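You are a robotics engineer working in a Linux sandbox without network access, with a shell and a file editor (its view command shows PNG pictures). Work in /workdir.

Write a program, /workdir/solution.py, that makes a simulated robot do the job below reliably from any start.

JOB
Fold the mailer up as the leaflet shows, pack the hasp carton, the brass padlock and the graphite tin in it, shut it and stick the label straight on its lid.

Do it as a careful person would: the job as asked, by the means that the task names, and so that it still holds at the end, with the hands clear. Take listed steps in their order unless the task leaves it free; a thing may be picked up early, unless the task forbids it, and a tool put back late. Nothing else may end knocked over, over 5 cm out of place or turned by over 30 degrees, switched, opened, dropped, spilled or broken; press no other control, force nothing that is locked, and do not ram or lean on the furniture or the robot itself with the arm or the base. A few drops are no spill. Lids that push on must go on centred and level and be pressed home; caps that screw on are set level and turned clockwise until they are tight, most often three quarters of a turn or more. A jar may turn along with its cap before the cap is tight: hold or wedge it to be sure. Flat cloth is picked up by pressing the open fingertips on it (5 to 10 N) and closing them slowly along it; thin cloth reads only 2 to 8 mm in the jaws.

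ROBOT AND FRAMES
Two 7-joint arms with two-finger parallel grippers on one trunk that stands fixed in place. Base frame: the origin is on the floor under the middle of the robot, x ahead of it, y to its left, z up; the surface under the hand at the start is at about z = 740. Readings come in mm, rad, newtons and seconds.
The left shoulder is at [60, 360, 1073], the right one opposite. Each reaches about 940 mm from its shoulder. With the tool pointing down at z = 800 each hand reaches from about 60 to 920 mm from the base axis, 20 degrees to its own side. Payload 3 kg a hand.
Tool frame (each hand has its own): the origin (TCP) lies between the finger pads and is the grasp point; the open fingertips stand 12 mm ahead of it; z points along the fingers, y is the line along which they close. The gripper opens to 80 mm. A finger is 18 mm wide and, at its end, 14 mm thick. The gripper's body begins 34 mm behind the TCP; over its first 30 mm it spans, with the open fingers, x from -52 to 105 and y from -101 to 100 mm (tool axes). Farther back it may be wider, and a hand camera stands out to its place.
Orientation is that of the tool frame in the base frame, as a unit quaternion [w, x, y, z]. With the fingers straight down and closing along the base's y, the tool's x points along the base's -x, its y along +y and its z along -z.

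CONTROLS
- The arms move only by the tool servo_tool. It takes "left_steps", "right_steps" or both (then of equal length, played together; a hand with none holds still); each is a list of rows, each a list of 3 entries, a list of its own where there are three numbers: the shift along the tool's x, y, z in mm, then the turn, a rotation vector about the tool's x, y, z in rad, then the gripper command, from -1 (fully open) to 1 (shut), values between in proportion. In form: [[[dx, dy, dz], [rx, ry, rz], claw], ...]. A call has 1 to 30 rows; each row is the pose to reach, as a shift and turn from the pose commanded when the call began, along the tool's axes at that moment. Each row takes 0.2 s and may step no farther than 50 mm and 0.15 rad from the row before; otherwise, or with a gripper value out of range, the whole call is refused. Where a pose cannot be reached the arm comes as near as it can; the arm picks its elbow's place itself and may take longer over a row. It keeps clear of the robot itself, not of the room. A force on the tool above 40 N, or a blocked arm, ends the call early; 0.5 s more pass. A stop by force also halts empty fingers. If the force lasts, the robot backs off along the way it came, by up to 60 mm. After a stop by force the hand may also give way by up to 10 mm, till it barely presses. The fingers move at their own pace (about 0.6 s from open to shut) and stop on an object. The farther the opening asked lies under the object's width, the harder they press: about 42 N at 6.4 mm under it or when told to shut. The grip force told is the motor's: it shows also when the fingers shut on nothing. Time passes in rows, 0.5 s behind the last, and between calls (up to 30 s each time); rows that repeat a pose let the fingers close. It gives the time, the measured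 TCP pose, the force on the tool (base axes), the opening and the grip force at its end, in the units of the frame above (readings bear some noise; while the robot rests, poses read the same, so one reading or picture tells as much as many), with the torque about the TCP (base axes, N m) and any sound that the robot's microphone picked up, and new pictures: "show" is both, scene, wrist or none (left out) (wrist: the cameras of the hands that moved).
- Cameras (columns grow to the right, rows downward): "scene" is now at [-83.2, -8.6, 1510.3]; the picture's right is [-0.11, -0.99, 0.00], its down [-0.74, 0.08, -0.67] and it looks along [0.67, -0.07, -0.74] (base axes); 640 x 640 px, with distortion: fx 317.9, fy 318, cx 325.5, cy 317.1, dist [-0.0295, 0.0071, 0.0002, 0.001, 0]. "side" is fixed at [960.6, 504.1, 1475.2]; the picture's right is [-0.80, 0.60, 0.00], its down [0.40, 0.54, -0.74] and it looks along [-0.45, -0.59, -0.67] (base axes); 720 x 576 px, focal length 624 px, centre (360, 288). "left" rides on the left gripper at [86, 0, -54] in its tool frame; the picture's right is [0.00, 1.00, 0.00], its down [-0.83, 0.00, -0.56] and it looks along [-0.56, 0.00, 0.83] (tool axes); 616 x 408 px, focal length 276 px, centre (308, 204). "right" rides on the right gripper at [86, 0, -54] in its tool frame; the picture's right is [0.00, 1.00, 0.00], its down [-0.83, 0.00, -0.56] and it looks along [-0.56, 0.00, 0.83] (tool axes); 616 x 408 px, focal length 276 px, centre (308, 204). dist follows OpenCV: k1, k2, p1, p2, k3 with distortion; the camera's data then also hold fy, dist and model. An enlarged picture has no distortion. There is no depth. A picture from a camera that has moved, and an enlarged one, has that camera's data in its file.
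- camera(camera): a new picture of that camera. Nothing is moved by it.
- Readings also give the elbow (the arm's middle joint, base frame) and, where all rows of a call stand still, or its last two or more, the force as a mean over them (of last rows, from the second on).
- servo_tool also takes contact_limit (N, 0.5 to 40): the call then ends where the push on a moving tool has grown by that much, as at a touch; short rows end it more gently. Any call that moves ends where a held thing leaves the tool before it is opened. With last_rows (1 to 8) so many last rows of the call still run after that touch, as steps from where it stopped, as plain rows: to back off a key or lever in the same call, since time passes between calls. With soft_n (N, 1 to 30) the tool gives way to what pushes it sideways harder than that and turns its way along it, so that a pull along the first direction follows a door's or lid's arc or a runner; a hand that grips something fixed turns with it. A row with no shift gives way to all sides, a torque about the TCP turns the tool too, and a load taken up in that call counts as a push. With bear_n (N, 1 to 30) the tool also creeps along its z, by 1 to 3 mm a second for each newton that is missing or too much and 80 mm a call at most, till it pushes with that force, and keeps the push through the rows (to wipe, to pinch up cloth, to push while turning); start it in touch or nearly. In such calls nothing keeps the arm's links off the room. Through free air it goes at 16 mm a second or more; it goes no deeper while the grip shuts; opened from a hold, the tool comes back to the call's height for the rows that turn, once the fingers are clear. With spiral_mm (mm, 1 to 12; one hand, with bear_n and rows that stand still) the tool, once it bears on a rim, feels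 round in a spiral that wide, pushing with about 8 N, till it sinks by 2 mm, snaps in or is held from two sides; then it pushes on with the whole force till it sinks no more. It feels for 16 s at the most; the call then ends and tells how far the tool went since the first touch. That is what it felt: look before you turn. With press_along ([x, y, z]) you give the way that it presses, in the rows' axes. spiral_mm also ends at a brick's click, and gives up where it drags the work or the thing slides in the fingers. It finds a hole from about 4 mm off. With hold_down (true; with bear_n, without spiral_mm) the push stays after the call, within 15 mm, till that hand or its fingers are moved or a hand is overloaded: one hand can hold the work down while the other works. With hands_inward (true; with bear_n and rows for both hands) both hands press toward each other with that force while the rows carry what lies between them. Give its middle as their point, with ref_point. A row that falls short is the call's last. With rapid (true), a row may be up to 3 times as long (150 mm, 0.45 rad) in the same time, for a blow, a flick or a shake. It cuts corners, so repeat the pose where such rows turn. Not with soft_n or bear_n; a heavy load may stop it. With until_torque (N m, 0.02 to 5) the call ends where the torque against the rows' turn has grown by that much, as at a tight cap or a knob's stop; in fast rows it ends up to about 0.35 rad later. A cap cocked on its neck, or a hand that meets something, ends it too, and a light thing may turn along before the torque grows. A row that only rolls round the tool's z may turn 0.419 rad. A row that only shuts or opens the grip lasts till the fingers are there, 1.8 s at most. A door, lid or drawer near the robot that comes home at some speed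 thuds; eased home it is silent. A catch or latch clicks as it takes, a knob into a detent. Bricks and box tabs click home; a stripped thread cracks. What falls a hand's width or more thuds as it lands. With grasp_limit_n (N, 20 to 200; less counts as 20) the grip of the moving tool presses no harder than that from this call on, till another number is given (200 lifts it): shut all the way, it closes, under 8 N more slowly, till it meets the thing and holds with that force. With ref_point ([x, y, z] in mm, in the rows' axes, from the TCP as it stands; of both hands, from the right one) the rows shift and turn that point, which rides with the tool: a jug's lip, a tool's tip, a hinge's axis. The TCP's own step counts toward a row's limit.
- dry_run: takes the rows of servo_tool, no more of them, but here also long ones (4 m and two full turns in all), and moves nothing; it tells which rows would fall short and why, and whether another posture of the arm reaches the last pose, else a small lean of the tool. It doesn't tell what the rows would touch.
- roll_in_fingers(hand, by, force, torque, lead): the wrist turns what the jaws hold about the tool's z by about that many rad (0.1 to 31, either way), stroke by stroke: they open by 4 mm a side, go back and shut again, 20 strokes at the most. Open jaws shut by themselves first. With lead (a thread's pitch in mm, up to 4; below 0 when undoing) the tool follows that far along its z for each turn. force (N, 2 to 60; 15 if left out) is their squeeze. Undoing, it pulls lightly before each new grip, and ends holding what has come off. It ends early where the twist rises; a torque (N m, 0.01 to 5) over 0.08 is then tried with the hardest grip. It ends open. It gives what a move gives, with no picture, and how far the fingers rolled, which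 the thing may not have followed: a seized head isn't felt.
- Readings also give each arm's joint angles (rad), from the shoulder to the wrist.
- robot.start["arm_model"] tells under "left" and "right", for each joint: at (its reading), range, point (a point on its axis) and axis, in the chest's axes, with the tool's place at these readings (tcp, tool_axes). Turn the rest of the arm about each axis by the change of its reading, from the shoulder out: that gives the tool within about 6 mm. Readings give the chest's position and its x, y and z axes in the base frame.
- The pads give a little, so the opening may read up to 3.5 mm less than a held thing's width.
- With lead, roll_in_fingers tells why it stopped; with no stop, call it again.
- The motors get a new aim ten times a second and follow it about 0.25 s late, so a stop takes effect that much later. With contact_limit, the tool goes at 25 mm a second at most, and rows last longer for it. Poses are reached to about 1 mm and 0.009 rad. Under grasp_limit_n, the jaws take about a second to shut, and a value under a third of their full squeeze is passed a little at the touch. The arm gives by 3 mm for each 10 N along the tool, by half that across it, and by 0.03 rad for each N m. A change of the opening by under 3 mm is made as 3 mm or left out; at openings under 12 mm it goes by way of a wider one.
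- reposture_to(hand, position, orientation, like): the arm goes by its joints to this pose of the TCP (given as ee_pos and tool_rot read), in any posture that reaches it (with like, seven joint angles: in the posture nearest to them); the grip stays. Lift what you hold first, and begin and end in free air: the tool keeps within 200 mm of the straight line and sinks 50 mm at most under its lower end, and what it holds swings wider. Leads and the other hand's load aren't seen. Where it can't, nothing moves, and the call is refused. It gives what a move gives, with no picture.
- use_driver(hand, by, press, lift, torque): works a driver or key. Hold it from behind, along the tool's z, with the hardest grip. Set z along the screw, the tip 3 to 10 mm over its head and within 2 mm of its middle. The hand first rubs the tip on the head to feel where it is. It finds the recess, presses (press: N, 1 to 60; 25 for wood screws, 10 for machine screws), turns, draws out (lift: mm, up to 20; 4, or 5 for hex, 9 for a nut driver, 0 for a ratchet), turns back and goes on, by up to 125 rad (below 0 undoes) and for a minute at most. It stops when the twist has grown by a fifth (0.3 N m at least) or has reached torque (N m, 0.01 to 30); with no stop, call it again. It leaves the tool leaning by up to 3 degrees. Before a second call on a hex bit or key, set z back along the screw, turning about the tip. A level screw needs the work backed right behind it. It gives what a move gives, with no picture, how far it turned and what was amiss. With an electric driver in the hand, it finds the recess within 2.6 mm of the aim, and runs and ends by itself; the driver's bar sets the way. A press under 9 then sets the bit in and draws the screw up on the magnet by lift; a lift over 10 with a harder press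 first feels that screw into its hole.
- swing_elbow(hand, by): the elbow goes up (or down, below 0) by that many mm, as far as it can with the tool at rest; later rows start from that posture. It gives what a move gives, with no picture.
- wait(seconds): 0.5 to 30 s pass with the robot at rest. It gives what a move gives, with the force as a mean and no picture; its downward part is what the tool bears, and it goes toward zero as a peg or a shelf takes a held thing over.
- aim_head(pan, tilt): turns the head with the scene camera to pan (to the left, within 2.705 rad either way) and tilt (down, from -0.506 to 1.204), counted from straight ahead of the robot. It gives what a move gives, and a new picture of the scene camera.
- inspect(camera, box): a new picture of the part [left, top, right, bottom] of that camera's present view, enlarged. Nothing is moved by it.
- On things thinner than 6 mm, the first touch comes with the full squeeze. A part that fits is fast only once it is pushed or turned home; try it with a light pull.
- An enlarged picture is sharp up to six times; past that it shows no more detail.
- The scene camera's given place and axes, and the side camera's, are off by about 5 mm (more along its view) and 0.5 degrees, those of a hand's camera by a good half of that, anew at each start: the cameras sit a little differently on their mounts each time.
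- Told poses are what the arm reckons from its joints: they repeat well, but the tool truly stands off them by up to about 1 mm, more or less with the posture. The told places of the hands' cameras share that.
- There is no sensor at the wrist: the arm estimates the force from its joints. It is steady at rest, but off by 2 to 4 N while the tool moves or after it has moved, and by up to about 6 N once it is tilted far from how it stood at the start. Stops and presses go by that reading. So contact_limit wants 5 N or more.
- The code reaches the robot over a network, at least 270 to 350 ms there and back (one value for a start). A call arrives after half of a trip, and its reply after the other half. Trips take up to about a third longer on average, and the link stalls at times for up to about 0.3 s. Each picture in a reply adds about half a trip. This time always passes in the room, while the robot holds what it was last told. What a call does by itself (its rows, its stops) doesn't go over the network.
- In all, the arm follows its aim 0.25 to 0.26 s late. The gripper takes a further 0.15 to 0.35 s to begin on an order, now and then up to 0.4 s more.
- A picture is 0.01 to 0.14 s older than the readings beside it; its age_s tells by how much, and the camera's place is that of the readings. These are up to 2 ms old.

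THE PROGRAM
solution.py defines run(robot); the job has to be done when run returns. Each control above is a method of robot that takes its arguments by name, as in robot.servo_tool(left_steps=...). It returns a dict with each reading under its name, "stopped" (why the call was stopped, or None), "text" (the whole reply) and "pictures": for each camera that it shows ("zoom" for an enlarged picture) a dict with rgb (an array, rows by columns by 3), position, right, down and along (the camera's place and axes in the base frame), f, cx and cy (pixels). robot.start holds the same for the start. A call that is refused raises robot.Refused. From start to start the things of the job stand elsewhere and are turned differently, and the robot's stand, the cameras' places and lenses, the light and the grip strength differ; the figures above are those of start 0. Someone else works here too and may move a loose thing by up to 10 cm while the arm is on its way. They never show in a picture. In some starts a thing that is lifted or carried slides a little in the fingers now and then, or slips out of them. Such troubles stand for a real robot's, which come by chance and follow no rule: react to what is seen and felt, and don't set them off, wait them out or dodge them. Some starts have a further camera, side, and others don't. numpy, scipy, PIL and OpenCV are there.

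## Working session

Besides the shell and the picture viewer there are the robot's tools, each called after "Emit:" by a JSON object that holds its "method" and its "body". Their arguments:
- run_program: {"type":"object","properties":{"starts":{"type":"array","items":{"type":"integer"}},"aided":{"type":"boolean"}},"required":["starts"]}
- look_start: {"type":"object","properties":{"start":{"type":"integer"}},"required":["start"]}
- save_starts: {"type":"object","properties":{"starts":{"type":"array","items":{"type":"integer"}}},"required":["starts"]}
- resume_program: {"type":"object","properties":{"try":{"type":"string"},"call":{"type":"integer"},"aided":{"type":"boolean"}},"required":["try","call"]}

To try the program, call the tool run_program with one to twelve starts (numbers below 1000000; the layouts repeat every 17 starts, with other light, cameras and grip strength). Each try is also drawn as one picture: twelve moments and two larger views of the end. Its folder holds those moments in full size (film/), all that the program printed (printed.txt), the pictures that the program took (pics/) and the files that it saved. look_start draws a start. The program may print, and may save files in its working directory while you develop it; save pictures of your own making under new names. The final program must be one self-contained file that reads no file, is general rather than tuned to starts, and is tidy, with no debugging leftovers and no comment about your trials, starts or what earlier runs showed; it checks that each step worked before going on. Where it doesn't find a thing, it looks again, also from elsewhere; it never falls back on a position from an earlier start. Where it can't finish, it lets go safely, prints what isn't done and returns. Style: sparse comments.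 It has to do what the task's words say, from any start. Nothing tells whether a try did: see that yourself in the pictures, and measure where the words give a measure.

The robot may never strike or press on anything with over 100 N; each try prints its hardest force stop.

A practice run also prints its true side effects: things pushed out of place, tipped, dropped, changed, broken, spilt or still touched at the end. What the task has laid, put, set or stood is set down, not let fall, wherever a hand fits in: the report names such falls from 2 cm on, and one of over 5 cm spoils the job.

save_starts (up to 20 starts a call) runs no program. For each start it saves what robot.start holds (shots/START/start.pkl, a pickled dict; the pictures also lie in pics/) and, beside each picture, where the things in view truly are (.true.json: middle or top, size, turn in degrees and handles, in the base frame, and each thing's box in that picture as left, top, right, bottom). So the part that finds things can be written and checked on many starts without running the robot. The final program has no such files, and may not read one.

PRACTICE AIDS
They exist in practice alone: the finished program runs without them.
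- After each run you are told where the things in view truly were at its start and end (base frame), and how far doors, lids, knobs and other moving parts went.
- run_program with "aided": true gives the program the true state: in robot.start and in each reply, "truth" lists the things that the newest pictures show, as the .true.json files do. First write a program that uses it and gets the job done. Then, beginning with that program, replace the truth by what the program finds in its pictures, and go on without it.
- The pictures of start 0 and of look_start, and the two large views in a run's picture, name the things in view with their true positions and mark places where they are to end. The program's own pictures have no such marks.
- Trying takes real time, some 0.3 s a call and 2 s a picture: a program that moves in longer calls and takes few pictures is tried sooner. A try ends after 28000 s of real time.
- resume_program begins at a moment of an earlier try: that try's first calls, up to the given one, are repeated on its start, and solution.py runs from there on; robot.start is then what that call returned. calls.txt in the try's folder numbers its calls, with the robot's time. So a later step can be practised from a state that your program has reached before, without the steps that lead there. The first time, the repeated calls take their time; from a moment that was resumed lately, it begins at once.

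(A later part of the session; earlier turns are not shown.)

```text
truly, parts that move: mailer right back ear turns from 90 (shut) to 0 (open) degrees: 0 at the start, -0.9 to 146.5 on the way, 89.5 at the end; mailer right outer wall turns from 90 (shut) to 0 (open) degrees: -0 at the start, -0 to 90.4 on the way, 89.5 at the end; mailer right wall top turns from 90 (shut) to 0 (open) degrees: 0 at the start, 0 to 98.5 on the way, 90.4 at the end; mailer right inner wall turns from 90 (shut) to 0 (open) degrees: 0 at the start, 0 to 104.3 on the way, 88.9 at the end; mailer back wall turns from 90 (shut) to 0 (open) degrees: -0 at the start, -0.6 to 139.2 on the way, 89.7 at the end; mailer right lid wing turns from 90 (shut) to 0 (open) degrees: 0 at the start, 0 to 153.9 on the way, 88.1 at the end; mailer right front ear turns from 90 (shut) to 0 (open) degrees: -0 at the start, -2.3 to 146.2 on the way, 89.5 at the end; mailer lid turns from 90 (shut) to 0 (open) degrees: -0 at the start, -54.3 to 0.5 on the way, -26.8 at the end
the left hand fell short of a pose
the left hand fell short of a pose
the left hand fell short of a pose
the left hand fell short of a pose
the left hand fell short of a pose
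Not done: shut the lid; stick the label

start 321: the program ran to its end; ended at 908 s after 487 calls; force stops 0; side effects: none; picture: runs/086_start321/film.png
truly, at the start (base frame, mm): mailer middle [500.0, -25.0, 741.0], turned -100.0 degrees; hasp carton middle [570.0, 250.0, 757.0], turned 79.0 degrees; mailer inside top [504.0, -26.0, 743.0], turned -100.0 degrees; brass padlock middle [637.0, 232.0, 757.0], turned 160.0 degrees; graphite tin middle [500.0, 267.0, 757.0], turned 76.0 degrees; label middle [470.0, -381.0, 816.0], turned -125.0 degrees; order board middle [570.0, 250.0, 744.0], turned 76.0 degrees; mailer right wall top middle [472.0, -177.0, 741.0], turned to 0.0 degrees (shut 90.0, open 0.0); mailer right inner wall middle [466.0, -209.0, 741.0], turned to 0.0 degrees (shut 90.0, open 0.0); mailer right outer wall middle [478.0, -145.0, 741.0], turned to -0.0 degrees (shut 90.0, open 0.0); mailer right back ear middle [562.0, -153.0, 741.0], turned to 0.0 degrees (shut 90.0, open 0.0); mailer left inner wall middle [534.0, 159.0, 741.0], turned to 0.0 degrees (shut 90.0, open 0.0); mailer right front ear middle [396.0, -123.0, 741.0], turned to -0.0 degrees (shut 90.0, open 0.0); mailer right lid wing middle [649.0, -158.0, 741.0], turned to 0.0 degrees (shut 90.0, open 0.0); mailer left wall top middle [528.0, 127.0, 741.0], turned to 0.0 degrees (shut 90.0, open 0.0); label feeder middle [517.0, -414.0, 777.0], turned -125.0 degrees
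truly, at the end (base frame, mm): mailer middle [495.0, -76.0, 741.0], turned -89.0 degrees; hasp carton middle [498.0, -124.0, 751.0], turned -180.0 degrees; mailer inside top [499.0, -76.0, 743.0], turned -89.0 degrees; brass padlock middle [499.0, -29.0, 751.0], turned -89.0 degrees; graphite tin middle [501.0, -80.0, 751.0], turned 78.0 degrees; label middle [497.0, -98.0, 799.0], turned -87.0 degrees; label feeder middle [517.0, -414.0, 777.0], turned -125.0 degrees; order board middle [569.0, 250.0, 744.0], turned 76.0 degrees; mailer right wall top middle [496.0, -166.0, 800.0], turned to 90.1 degrees (shut 90.0, open 0.0); mailer left wall top middle [493.0, 14.0, 800.0], turned to 88.2 degrees (shut 90.0, open 0.0); mailer right outer wall middle [496.0, -170.0, 771.0], turned to 89.5 degrees (shut 90.0, open 0.0); mailer left outer wall middle [493.0, 18.0, 771.0], turned to 89.5 degrees (shut 90.0, open 0.0); mailer right lid wing middle [497.0, -158.0, 776.0], turned to 88.9 degrees (shut 90.0, open 0.0); mailer left lid wing middle [494.0, 6.0, 776.0], turned to 88.9 degrees (shut 90.0, open 0.0); mailer right front ear middle [464.0, -167.0, 769.0], turned to 89.5 degrees (shut 90.0, open 0.0); mailer right inner wall middle [496.0, -162.0, 771.0], turned to 89.2 degrees (shut 90.0, open 0.0)
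truly, parts that move: mailer right wall top turns from 90 (shut) to 0 (open) degrees: 0 at the start, 0 to 99 on the way, 90.1 at the end; mailer right inner wall turns from 90 (shut) to 0 (open) degrees: 0 at the start, 0 to 99.9 on the way, 89.2 at the end; mailer right outer wall turns from 90 (shut) to 0 (open) degrees: -0 at the start, -0 to 90.4 on the way, 89.5 at the end; mailer right back ear turns from 90 (shut) to 0 (open) degrees: 0 at the start, -1.3 to 143.7 on the way, 89.5 at the end; mailer left inner wall turns from 90 (shut) to 0 (open) degrees: 0 at the start, 0 to 111.3 on the way, 91 at the end; mailer right front ear turns from 90 (shut) to 0 (open) degrees: -0 at the start, -2.7 to 145.2 on the way, 89.5 at the end; mailer right lid wing turns from 90 (shut) to 0 (open) degrees: 0 at the start, 0 to 153.4 on the way, 88.9 at the end; mailer left wall top turns from 90 (shut) to 0 (open) degrees: 0 at the start, 0 to 99.5 on the way, 88.2 at the end
The mailer is folded, packed, shut and labelled.

start 322: the program ran to its end; ended at 908 s after 478 calls; force stops 0; side effects: none; picture: runs/086_start322/film.png
truly, at the start (base frame, mm): mailer middle [541.0, -78.0, 741.0], turned -81.0 degrees; hasp carton middle [680.0, 253.0, 757.0], turned -69.0 degrees; mailer inside top [545.0, -77.0, 743.0], turned -81.0 degrees; brass padlock middle [613.0, 233.0, 757.0], turned 12.0 degrees; graphite tin middle [748.0, 276.0, 757.0], turned -72.0 degrees; label middle [675.0, -374.0, 816.0], turned -122.0 degrees; mailer right back ear middle [641.0, -179.0, 741.0], turned to 0.0 degrees (shut 90.0, open 0.0); mailer right lid wing middle [725.0, -155.0, 741.0], turned to 0.0 degrees (shut 90.0, open 0.0); mailer right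 outer wall middle [559.0, -199.0, 741.0], turned to -0.0 degrees (shut 90.0, open 0.0); mailer right wall top middle [564.0, -231.0, 741.0], turned to 0.0 degrees (shut 90.0, open 0.0); mailer right inner wall middle [569.0, -263.0, 741.0], turned to 0.0 degrees (shut 90.0, open 0.0); mailer back wall middle [625.0, -65.0, 741.0], turned to -0.0 degrees (shut 90.0, open 0.0); mailer lid middle [708.0, -53.0, 741.0], turned to -0.0 degrees (shut 90.0, open 0.0); label feeder middle [725.0, -404.0, 777.0], turned -122.0 degrees; mailer tuck flap middle [788.0, -41.0, 741.0], turned to -0.0 degrees (shut 90.0, open 0.0); mailer right front ear middle [475.0, -204.0, 741.0], turned to -0.0 degrees (shut 90.0, open 0.0)
truly, at the end (base frame, mm): mailer middle [520.0, -93.0, 741.0], turned -90.0 degrees; hasp carton middle [521.0, -141.0, 751.0], turned 0.0 degrees; mailer inside top [524.0, -93.0, 743.0], turned -90.0 degrees; brass padlock middle [509.0, -44.0, 751.0], turned 91.0 degrees; graphite tin middle [525.0, -95.0, 751.0], turned -71.0 degrees; label middle [522.0, -113.0, 799.0], turned -88.0 degrees; mailer right wall top middle [521.0, -184.0, 800.0], turned to 88.6 degrees (shut 90.0, open 0.0); mailer left wall top middle [519.0, -3.0, 800.0], turned to 88.5 degrees (shut 90.0, open 0.0); label feeder middle [725.0, -404.0, 777.0], turned -122.0 degrees; order board middle [680.0, 253.0, 744.0], turned -72.0 degrees; mailer right outer wall middle [521.0, -187.0, 771.0], turned to 89.5 degrees (shut 90.0, open 0.0); mailer left outer wall middle [519.0, 0.0, 771.0], turned to 89.5 degrees (shut 90.0, open 0.0); mailer right lid wing middle [521.0, -176.0, 776.0], turned to 88.9 degrees (shut 90.0, open 0.0); mailer left lid wing middle [520.0, -11.0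, 776.0], turned to 88.9 degrees (shut 90.0, open 0.0); mailer right inner wall middle [521.0, -180.0, 771.0], turned to 90.7 degrees (shut 90.0, open 0.0); mailer right front ear middle [489.0, -184.0, 769.0], turned to 89.5 degrees (shut 90.0, open 0.0)
truly, parts that move: mailer right back ear turns from 90 (shut) to 0 (open) degrees: 0 at the start, -1.1 to 145.2 on the way, 89.5 at the end; mailer right lid wing turns from 90 (shut) to 0 (open) degrees: 0 at the start, 0 to 152.5 on the way, 88.9 at the end; mailer right outer wall turns from 90 (shut) to 0 (open) degrees: -0 at the start, -0 to 90.4 on the way, 89.5 at the end; mailer right wall top turns from 90 (shut) to 0 (open) degrees: 0 at the start, 0 to 98.7 on the way, 88.6 at the end; mailer right inner wall turns from 90 (shut) to 0 (open) degrees: 0 at the start, 0 to 105.2 on the way, 90.7 at the end; mailer back wall turns from 90 (shut) to 0 (open) degrees: -0 at the start, -0.3 to 138.4 on the way, 90.9 at the end; mailer lid turns from 90 (shut) to 0 (open) degrees: -0 at the start, -55.6 to 91.5 on the way, 91.5 at the end; mailer tuck flap turns from 90 (shut) to 0 (open) degrees: -0 at the start, -0.4 to 114.8 on the way, 88 at the end
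The mailer is folded, packed, shut and labelled.

start 323: the program ran to its end; ended at 954 s after 479 calls; force stops 0; side effects: none; picture: runs/086_start323/film.png
truly, at the start (base frame, mm): mailer middle [459.0, -24.0, 741.0], turned -71.0 degrees; hasp carton middle [544.0, 293.0, 757.0], turned -84.0 degrees; mailer inside top [462.0, -23.0, 743.0], turned -71.0 degrees; brass padlock middle [475.0, 290.0, 757.0], turned -3.0 degrees; graphite tin middle [616.0, 297.0, 757.0], turned -87.0 degrees; label middle [560.0, -371.0, 816.0], turned -105.0 degrees; order board middle [544.0, 293.0, 744.0], turned -87.0 degrees; mailer left inner wall middle [398.0, 152.0, 741.0], turned to 0.0 degrees (shut 90.0, open 0.0); mailer left back ear middle [501.0, 112.0, 741.0], turned to 0.0 degrees (shut 90.0, open 0.0); mailer left wall top middle [408.0, 122.0, 741.0], turned to 0.0 degrees (shut 90.0, open 0.0); mailer left lid wing middle [586.0, 129.0, 741.0], turned to 0.0 degrees (shut 90.0, open 0.0); label feeder middle [616.0, -386.0, 777.0], turned -105.0 degrees; mailer right inner wall middle [519.0, -200.0, 741.0], turned to 0.0 degrees (shut 90.0, open 0.0); mailer right back ear middle [576.0, -105.0, 741.0], turned to 0.0 degrees (shut 90.0, open 0.0); mailer right wall top middle [509.0, -170.0, 741.0], turned to 0.0 degrees (shut 90.0, open 0.0); mailer left outer wall middle [419.0, 92.0, 741.0], turned to -0.0 degrees (shut 90.0, open 0.0)
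truly, at the end (base frame, mm): mailer middle [492.0, -75.0, 741.0], turned -90.0 degrees; hasp carton middle [492.0, -122.0, 751.0], turned 0.0 degrees; mailer inside top [496.0, -75.0, 743.0], turned -90.0 degrees; brass padlock middle [483.0, -26.0, 751.0], turned 90.0 degrees; graphite tin middle [494.0, -77.0, 751.0], turned -86.0 degrees; label middle [492.0, -95.0, 799.0], turned -89.0 degrees; label feeder middle [616.0, -386.0, 777.0], turned -106.0 degrees; order board middle [544.0, 293.0, 744.0], turned -87.0 degrees; mailer right wall top middle [492.0, -165.0, 800.0], turned to 90.2 degrees (shut 90.0, open 0.0); mailer left wall top middle [492.0, 15.0, 800.0], turned to 88.2 degrees (shut 90.0, open 0.0); mailer right outer wall middle [492.0, -169.0, 771.0], turned to 89.5 degrees (shut 90.0, open 0.0); mailer left outer wall middle [492.0, 19.0, 771.0], turned to 89.5 degrees (shut 90.0, open 0.0); mailer right lid wing middle [492.0, -157.0, 776.0], turned to 88.9 degrees (shut 90.0, open 0.0); mailer left lid wing middle [493.0, 7.0, 776.0], turned to 88.9 degrees (shut 90.0, open 0.0); mailer right inner wall middle [492.0, -161.0, 771.0], turned to 89.1 degrees (shut 90.0, open 0.0); mailer right front ear middle [460.0, -165.0, 769.0], turned to 89.5 degrees (shut 90.0, open 0.0)
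truly, parts that move: mailer left inner wall turns from 90 (shut) to 0 (open) degrees: 0 at the start, 0 to 109.6 on the way, 91 at the end; mailer left back ear turns from 90 (shut) to 0 (open) degrees: 0 at the start, -3.5 to 145 on the way, 89.5 at the end; mailer left wall top turns from 90 (shut) to 0 (open) degrees: 0 at the start, 0 to 99.5 on the way, 88.2 at the end; mailer left lid wing turns from 90 (shut) to 0 (open) degrees: 0 at the start, -0.1 to 153.6 on the way, 88.9 at the end; mailer right inner wall turns from 90 (shut) to 0 (open) degrees: 0 at the start, 0 to 108.2 on the way, 89.1 at the end; mailer right back ear turns from 90 (shut) to 0 (open) degrees: 0 at the start, -1.1 to 144.5 on the way, 89.5 at the end; mailer right wall top turns from 90 (shut) to 0 (open) degrees: 0 at the start, 0 to 99 on the way, 90.2 at the end; mailer left outer wall turns from 90 (shut) to 0 (open) degrees: -0 at the start, -0 to 90.4 on the way, 89.5 at the end
The mailer is folded, packed, shut and labelled.
```

```bash
cd /workdir; ls runs | tail -15; ls runs/086_start312; cat runs/086_start312/printed.txt; md5sum solution.py final.py
```

```text
085_start309
085_start310
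085_start311
086_start312
086_start313
086_start314
086_start315
086_start316
086_start317
086_start318
086_start319
086_start320
086_start321
086_start322
086_start323
calls.txt
film
film.png
pics
printed.txt
solution.py
stopped in row 5 (right hand): the force on the tool passed its limit at 40 N (the readings are from after the stop); the commanded pose is now the measured one
the mailer is not to be seen as expected
the mailer is not to be seen as expected
the mailer is not to be seen as expected
the mailer is not to be seen as expected
the mailer is not to be seen as expected
the mailer is not to be seen as expected
the mailer is not to be seen as expected
the mailer is not to be seen as expected
Not done: fold the right ears; crease the right wall; lock the right wall; crease the left wall; lock the left wall; crease the tuck flap; pack the hasp carton; pack the brass padlock; pack the graphite tin; fold the left wing; fold the right wing; shut the lid; stick the label
deef5749034e42dab96fdd51719f93f5  solution.py
deef5749034e42dab96fdd51719f93f5  final.py
```

```bash
cd /workdir; cat src/a_base.py
```

```text
"""Folds a mailer box, packs three things into it, shuts it and sticks a label on its lid.

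Lengths are in mm and angles in degrees. The mailer's frame stands on the table under the middle
of its bottom, with u towards the lid's hinge and v to the left. A side is +1 (left) or -1 (right).
"""
import re
from collections import namedtuple
from contextlib import suppress
from itertools import cycle

import cv2
import numpy as np
from scipy.spatial import cKDTree
from scipy.spatial.transform import Rotation

TABLE = 740.0
LABEL_HEIGHT, LID_HEIGHT, BOARD_HEIGHT = 76, 61, 9
LEFT, RIGHT = 1, -1
SIDES = (LEFT, RIGHT)
NAME = {LEFT: 'left', RIGHT: 'right'}
X, Y, Z = np.eye(3)
norm = np.linalg.norm


class Trouble(Exception):
    """A step did not work."""


class OutOfReach(Trouble):
    """A hand fell short of a pose."""


# ---------------------------------------------------------------- geometry

def sind(a):
    return np.sin(np.radians(a))


def cosd(a):
    return np.cos(np.radians(a))


def unit(v):
    return v / norm(v, axis=-1, keepdims=True)


def turn(v):
    """The rotation by a rotation vector in degrees."""
    return Rotation.from_rotvec(np.radians(v)).as_matrix()


def rotvec(R):
    return Rotation.from_matrix(R).as_rotvec()


def tool(camera, lean=0, towards=0):
    """Fingers down, the camera on the side of one azimuth, the hand leaning towards another."""
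    return turn(lean * (cosd(towards) * Y - sind(towards) * X)) @ turn(camera * Z) @ np.diag([1.0, -1, -1])


def between(keys, parts):
    """The keys after the first, each way between two of them cut into parts."""
    keys = np.array(keys, float)
    return [a + (b - a) * (i + 1) / parts for a, b in zip(keys, keys[1:]) for i in range(parts)]


class Pose(namedtuple('Pose', 'p R gap')):
    def shifted(self, by):
        return self._replace(p=self.p + by)

    def opened(self, gap):
        return self._replace(gap=gap)


class Frame:
    def __init__(self, origin, axes):
        self.origin, self.axes = np.array(origin, float), axes

    @classmethod
    def flat(cls, place, yaw, height=0):
        return cls([place[0], place[1], TABLE + height], turn(yaw * Z))

    @property
    def yaw(self):
        return np.degrees(np.arctan2(self.axes[1, 0], self.axes[0, 0]))

    def point(self, q):
        return self.origin + np.asarray(q, float) @ self.axes.T

    def local(self, p):
        return (np.asarray(p, float) - self.origin) @ self.axes

    def pose(self, q, R, gap, tip=(0, 0, 12)):
        """The pose that puts the tool's point tip at q."""
        R = self.axes @ R
        return Pose(self.point(q) - R @ np.asarray(tip, float), R, gap)

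    def moved(self, by, yaw=0):
        return Frame(self.point(by), self.axes @ turn(yaw * Z))

    def towards(self, other, part):
        by = np.degrees(rotvec(other.axes @ self.axes.T))
        return Frame(self.origin + part * (other.origin - self.origin), turn(part * by) @ self.axes)

    def rolled(self, angle):
        """Tipped about a line on the table; a positive angle lifts the left side."""
        pivot, R = -140 * np.sign(angle) * Y, turn(angle * X)
        return Frame(self.point(pivot - R @ pivot), self.axes @ R)

    def distance(self, other, points=((-56, -93, 30), (-56, 93, 30), (56, -93, 30), (56, 93, 30))):
        return norm(self.point(points) - other.point(points), axis=1).max()

    def angle(self, other):
        return np.degrees(norm(rotvec(self.axes.T @ other.axes)))

    def carried(self, start, end):
        """Where this frame goes with a move that takes start to end."""
        return Frame(end.point(start.local(self.origin)), end.axes @ start.axes.T @ self.axes)


# ---------------------------------------------------------------- arms

class Chain:
    """The kinematics of one arm."""

    def __init__(self, model, chest):
        self.zero = np.array(model['at'])
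        self.low, self.high = np.array(model['range']).T
        self.points = np.array(model['point']) + chest
        self.axes = unit(np.array(model['axis']))
        self.tcp, self.tool = np.array(model['tcp']) + chest, np.array(model['tool_axes']).T

    def forward(self, q):
        R, t, points, axes = np.eye(3), np.zeros(3), [], []
        turns = Rotation.from_rotvec(self.axes * (q - self.zero)[:, None]).as_matrix()
        for p, a, Q in zip(self.points, self.axes, turns):
            points.append(R @ p + t)
            axes.append(R @ a)
            t, R = t + R @ (p - Q @ p), R @ Q
        return R @ self.tcp + t, R @ self.tool, np.array(points), np.array(axes)

    def solve(self, pose, q, rounds=40):
        """Joint angles for a pose, and how far they keep from their ends."""
        for i in range(rounds):
            p, R, points, axes = self.forward(q)
            error = np.r_[(pose.p - p) / 300, rotvec(pose.R @ R.T)]
            if i > 10 and error @ error < 1e-5:
                break
            J = np.c_[np.cross(axes, p - points) / 300, axes].T
            inverse = J.T @ np.linalg.inv(J @ J.T + 2e-3 * np.eye(6))
            pull = -0.3 * ((2 * q - self.low - self.high) / (self.high - self.low)) ** 5
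            pull[2] -= 0.05 * q[2]
            step = inverse @ error + (pull - inverse @ J @ pull) * (i < rounds - 10)
            q = np.clip(q + step * min(1, 0.35 / np.abs(step).max()), self.low, self.high)
        return q, np.minimum(q - self.low, self.high - q).min() - 5 * norm(error)

    def posture(self, way):
        """The posture for a way's first pose from which the whole way is best in reach."""
        best = (-np.inf, None)
        for twist in (0, -1.5, 1.5):
            for roll in (-2.8, -1.0, 1.0):
                first, least = self.solve(way[0], np.array([0, 0.3, 0, 2.0, twist, 0.9, roll]), 60)
                q, cost = first, 0.12 * abs(first[4])
                for pose in way[1:]:
                    if min(least, 0.5) - cost < best[0]:
                        break
                    q, margin = self.solve(pose, q)
                    least = min(least, margin)
                best = max(best, (min(least, 0.5) - cost, first), key=lambda b: b[0])
        return best


class Arms:
    """Moves both hands through poses given in the base frame."""

    def __init__(self, robot):
        self.robot, self.readings, self.clicks = robot, robot.start, 0
        chest = np.array(robot.start['chest position'])
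        self.chains = {s: Chain(robot.start['arm_model'][NAME[s]], chest) for s in SIDES}
        self.aim = {s: self.pose(s) for s in SIDES}

    def call(self, name, **arguments):
        try:
            reply = getattr(self.robot, name)(**arguments)
        except self.robot.Refused as reason:
            raise Trouble(f'{name} was refused: {reason}')
        if 'left_ee_pos' in reply:
            self.readings = reply
        self.clicks += sum(line.count('click') for line in reply['text'].split('\n') if line.startswith('heard'))
        return reply

    def wait(self, seconds):
        self.call('wait', seconds=seconds)

    def width(self, s):
        return self.readings[NAME[s] + '_gripper_width']

    def force(self, s):
        return np.array(self.readings[NAME[s] + '_ft_force'])

    def pose(self, s):
        w, x, y, z = self.readings[NAME[s] + '_tool_rot']
        R = Rotation.from_quat([x, y, z, w]).as_matrix()
        return Pose(np.array(self.readings[NAME[s] + '_ee_pos']), R, min(80, self.width(s)))

    def rows(self, s, way, step, swivel):
        rows, last = [], self.aim[s]
        for pose in way:
            by = np.degrees(rotvec(last.R.T @ pose.R))
            n = int(max(1, np.ceil(norm(pose.p - last.p) / step - 1e-6), np.ceil(norm(by) / swivel)))
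            rows += [Pose(last.p + (pose.p - last.p) * k, last.R @ turn(by * k), pose.gap)
                     for k in np.arange(1, n + 1) / n]
            last = pose
        return rows

    def move(self, ways, step=35, swivel=8, carrying=False, **options):
        """Plays the hands' ways together. False where a touch or the loss of a load ended them early."""
        plan = {s: self.rows(s, way, step, swivel) for s, way in ways.items()}
        count = max(map(len, plan.values()))
        plan = {s: rows + rows[-1:] * (count - len(rows)) for s, rows in plan.items()}
        done = 0
        while done < count:
            steps = {}
            for s, rows in plan.items():
                p, R, _ = self.aim[s]
                steps[NAME[s] + '_steps'] = [[((row.p - p) @ R).tolist(), rotvec(R.T @ row.R).tolist(),
                                              float(1 - row.gap / 40)] for row in rows[done:done + 30]]
            reply = self.call('servo_tool', **steps, **options)
            stopped = reply['stopped']
            short = {s: why for s in plan for key, why in reply.items() if key.startswith(NAME[s] + ' hand out of')}
            last = re.search(r'row (\d+)', ' '.join([stopped or '', *short.values()]))
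            done = min(count, done + (int(last[1]) if last else 30))
            for s, rows in plan.items():
                self.aim[s] = self.pose(s).opened(rows[done - 1].gap) if stopped or s in short else rows[done - 1]
            if stopped and ('as much as was asked' in stopped or carrying and 'held thing' in stopped):
                return False
            if stopped and 'held thing' not in stopped:
                raise Trouble(stopped)
            for s in short:
                if norm(self.aim[s].p - plan[s][done - 1].p) > 12:
                    raise OutOfReach(f'the {NAME[s]} hand fell short of a pose')
            if stopped or short and done < count:
                rest = {s: rows[done:] or rows[-1:] for s, rows in plan.items()}
                return self.move(rest, min(49, step + 13), swivel, carrying, **options)
        return True

    def set_gap(self, s, gap, **options):
        self.move({s: [self.aim[s].opened(gap)] * 3}, **options)

    def swing(self, s, way):
        """Goes by the joints to a way's first pose, in a posture that suits the rest of it."""
        x, y, z, w = Rotation.from_matrix(way[0].R).as_quat()
        reply = self.call('reposture_to', hand=NAME[s], position=way[0].p.tolist(), orientation=[w, x, y, z],
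                          like=self.chains[s].posture(way)[1].tolist())
        self.aim[s] = self.pose(s).opened(self.aim[s].gap)
        if reply['stopped']:
            raise Trouble(reply['stopped'])


# ---------------------------------------------------------------- the mailer's shape

def mirrored(half):
    return half + [(a, -b) for a, b in half[::-1]]


EAR = [(0, 3.3), (48, 3.8), (52, 8), (52, 41.3), (27.5, 55), (0, 56.3)]
WING = [(0, 2.3), (7.5, 3.6), (16, 7.2), (24.5, 14), (32.7, 24), (41, 35), (49, 48), (49, 85), (0, 101.5)]
FLAP = mirrored([(0, 77.5), (32, 77.5), (42, 73.5), (49, 64.5), (51, 54)])
FOLDS = ['front', 'back', 'lid', 'flap'] + [(name, s) for s in SIDES for name in (
    'front ear', 'back ear', 'wing', 'outer', 'top', 'inner')]


def panels(shape):
    """For the fold angles in shape: each panel's corners on both faces, and its axes."""
    found = []

    def add(angle, hinge, out, along, inner, outline):
        out, inner = out * cosd(angle) + inner * sind(angle), inner * cosd(angle) - out * sind(angle)
        middle = hinge + np.array(outline) @ [out, along]
        found.append((np.r_[middle + 1.5 * inner, middle - 1.5 * inner], np.c_[out, along, inner]))
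        return hinge, out, inner

    add(0, 1.5 * Z, X, Y, Z, mirrored([(-56.5, 93.3), (56.5, 93.3)]))
    front = add(shape['front'], 1.5 * Z - 56.5 * X, -X, Y, Z, mirrored([(0, 90), (58.3, 90)]))
    back = add(shape['back'], 1.5 * Z + 56.5 * X, X, Y, Z, mirrored([(0, 90), (57.9, 90)]))
    lid = add(shape['lid'], back[0] + 57.9 * back[1], back[1], Y, back[2], mirrored([(0, 82), (109.4, 82)]))
    add(shape['flap'], lid[0] + 109.4 * lid[1], lid[1], Y, lid[2], FLAP)
    for s in SIDES:
        for name, (hinge, out, inner), half, outline in (
                ('front ear', front, 90, EAR), ('back ear', back, 90, EAR), ('wing', lid, 82, WING)):
            add(shape[name, s], hinge + half * s * Y, s * Y, out, inner, outline)
        hinge, out, inner = 1.5 * Z + 93.3 * s * Y, s * Y, Z
        for name, length, near, far in (('outer', 57.9, 58, 58.2), ('top', 7, 54, 54), ('inner', 56.6, 54, 51)):
            hinge, out, inner = add(shape[name, s], hinge, out, X, inner, mirrored([(0, near), (length, far)]))
            hinge = hinge + length * out
    return found


# ---------------------------------------------------------------- poses of the hands on the mailer

def sided(s, camera, back, out):
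    """The tool on side s, leaning back and outwards; the camera's azimuth as on the right side."""
    return tool(-s * camera, np.hypot(back, out), np.degrees(np.arctan2(s * out, back)))


def behind_side(F, s, u, z):
    """Shut fingers at the edge of a flat side wall. The right hand leans away from the label feeder."""
    return F.pose([u, 163 * s, z], tool(90 * s, 35 * (s == RIGHT), 90), 0, (-8.7 * (s == RIGHT), 0, 12))


def on_bottom(F, z):
    return F.pose([25, -10, z], tool(180, 40, 0), 80, (-7, 0, 11))


def under_front(F, u, z, v=32):
    return F.pose([u, v, z], tool(0, 33, 180), 80, (8.7, 46.6, 12))


def against_front(F, angle):
    return under_front(F, -56.5 - 48 * cosd(angle) - 1.5 * sind(angle), 1.5 + 48 * sind(angle) - 1.5 * cosd(angle))


def on_front(F, s, v, gap, wall=90, up=0, lean=0):
    M = turn((wall - 90) * Y)
    return F.pose([-56.5, v, 1.5 + up] + 47 * M @ Z, M @ tool(90 * s, lean, 90 * s), gap, (0, 0, 0))


def on_wing(F, back, lid, gap, out=0, du=0):
    M = turn(-lid * Y)
    hinge = np.array([56.5 + 57.9 * cosd(back) + du, 0, 1.5 + 57.9 * sind(back)])
    return F.pose(hinge + M @ [64, 112 + out, 0], M @ turn(-30 * Z) @ tool(180, 90, 90), gap, (0, 0, 0))


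def ear_point(s, end, wall, angle, radius, height, off):
    up, inner = end * cosd(wall) * X + sind(wall) * Z, cosd(wall) * Z - end * sind(wall) * X
    out = s * Y
    return (np.array([56.5 * end, 90 * s, 1.5]) + height * up + radius * (out * cosd(angle) + inner * sind(angle))
            - off * (inner * cosd(angle) - out * sind(angle)))


def at_back_ear(F, s, angle, off=None, up=0, radius=42):
    k = angle / 150
    off = np.interp(angle, [0, 40, 150], [19, 12, 12.5]) if off is None else off
    return F.pose(ear_point(s, 1, 80 + 4 * k, angle, radius, 34 + up, off),
                  sided(s, 217 - 60 * k, -2 - 14 * k, 46 - 27 * k), 0, (0, -6.6 * s, 6))


def at_front_ear(F, s, angle, off=13, up=0):
    return F.pose(ear_point(s, -1, 90, angle, 40, 35 + up, off), sided(s, 140, 4, 8), 80, (0, -46.6 * s, 6))


def under_side(F, s, angle, radius, lean, gap=20):
    return F.pose([0, s * (93.3 + radius * cosd(angle)), 1.5 + radius * sind(angle)],
                  sided(s, 180, 0, lean), gap, (0, -s * (gap / 2 + 13.3), 12))


def astride_side(F, s, v, z, gap, lean):
    """The outer finger's inner edge at v and z, the other finger inside the box."""
    return F.pose([0, s * v, z], sided(s, 180, 0, lean), gap, (0, s * gap / 2, 12))


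def over_ears(F, z, gap, u=0, out=0, lean=84):
    return F.pose([u, 92 + out, z], tool(-90, lean, 90), gap, (-8.7, 0, 4.5))


def ray(angle):
    return sind(angle) * Z - cosd(angle) * X


def lid_point(lift, along, out=0):
    """A point of the lid, which stands lift degrees above shut."""
    return np.array([56.5, 0, 59.4]) + along * ray(lift) + out * ray(lift + 90)


def flap_point(lift, flap, along, out=0):
    return lid_point(lift, 109.4) + along * ray(lift - flap) + out * ray(lift - flap + 90)


def on_flap(F, s, lift, flap, gap, back=0):
    R = turn((lift - flap - 90) * Y) @ tool(90 * s, 20, 90 * s)
    return F.pose(flap_point(lift, flap, 40) + 42 * s * Y, R, gap, (0, 0, back))


def behind_wing(F, s, lift, angle, off=0):
    k = np.clip((angle - 80) / 20, 0, 1)
    radius = np.interp(angle, [0, 90, 160], [36, 44, 40]) - 13.3 * k * np.clip((150 - angle) / 50, 0, 1)
    q = (lid_point(lift, 74, (1.5 + off) * cosd(angle) - radius * sind(angle))
         + s * Y * (82 + radius * cosd(angle) + (1.5 + off) * sind(angle)))
    R = turn((lift - 92) * Y) @ tool(-90 * s, 70, 90 * s)
    return F.pose(q, R, 60, (6, np.sign(R[0, 1]) * (30 + 13.3 * k), 12))


def over_corner(F, lift, flap, lean=None, off=0):
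    """The front finger on the flap and, unless a lean is given, the back finger on the lid."""
    q = flap_point(lift, flap, 30, 1.5 + off)
    if lean is None:
        lean = lift + np.degrees(np.arcsin((q - lid_point(lift, 0, 1.5)) @ ray(lift + 90) / 40))
    R = turn(lean * Y) @ tool(90)
    k = np.clip((lift - flap - lean) / 15 + 0.5, 0, 1)
    return F.pose(q, R, 40, (0, -np.sign(R[0, 1]) * (20 + 13.3 * k), 12))


def on_lid(F, lift, lean):
    """The back finger on the lid."""
    R = turn(lean * Y) @ tool(90)
    return F.pose(lid_point(lift, 76, 1.5), R, 40, (0, np.sign(R[0, 1]) * 20, 12))


def behind_box(F, du=0, dz=0, dv=0):
    return F.pose([59 + du, dv, 46 + dz], tool(0, 38, 0), 50, (-6, 0, 11.7))


def at_label(L, y, z, gap):
    """The right hand at the near right corner of a label whose frame is L."""
    return L.pose([-17.5, y, z], tool(180, 55, -90), gap)


def above_label(L):
    return L.pose([0, 10, 280], tool(90, 15, -90), 0)


def on_label(L, x, z, y=26):
    return L.pose([x, y, z], tool(90, 35, 90), 0, (6, 0, 11.7))
```

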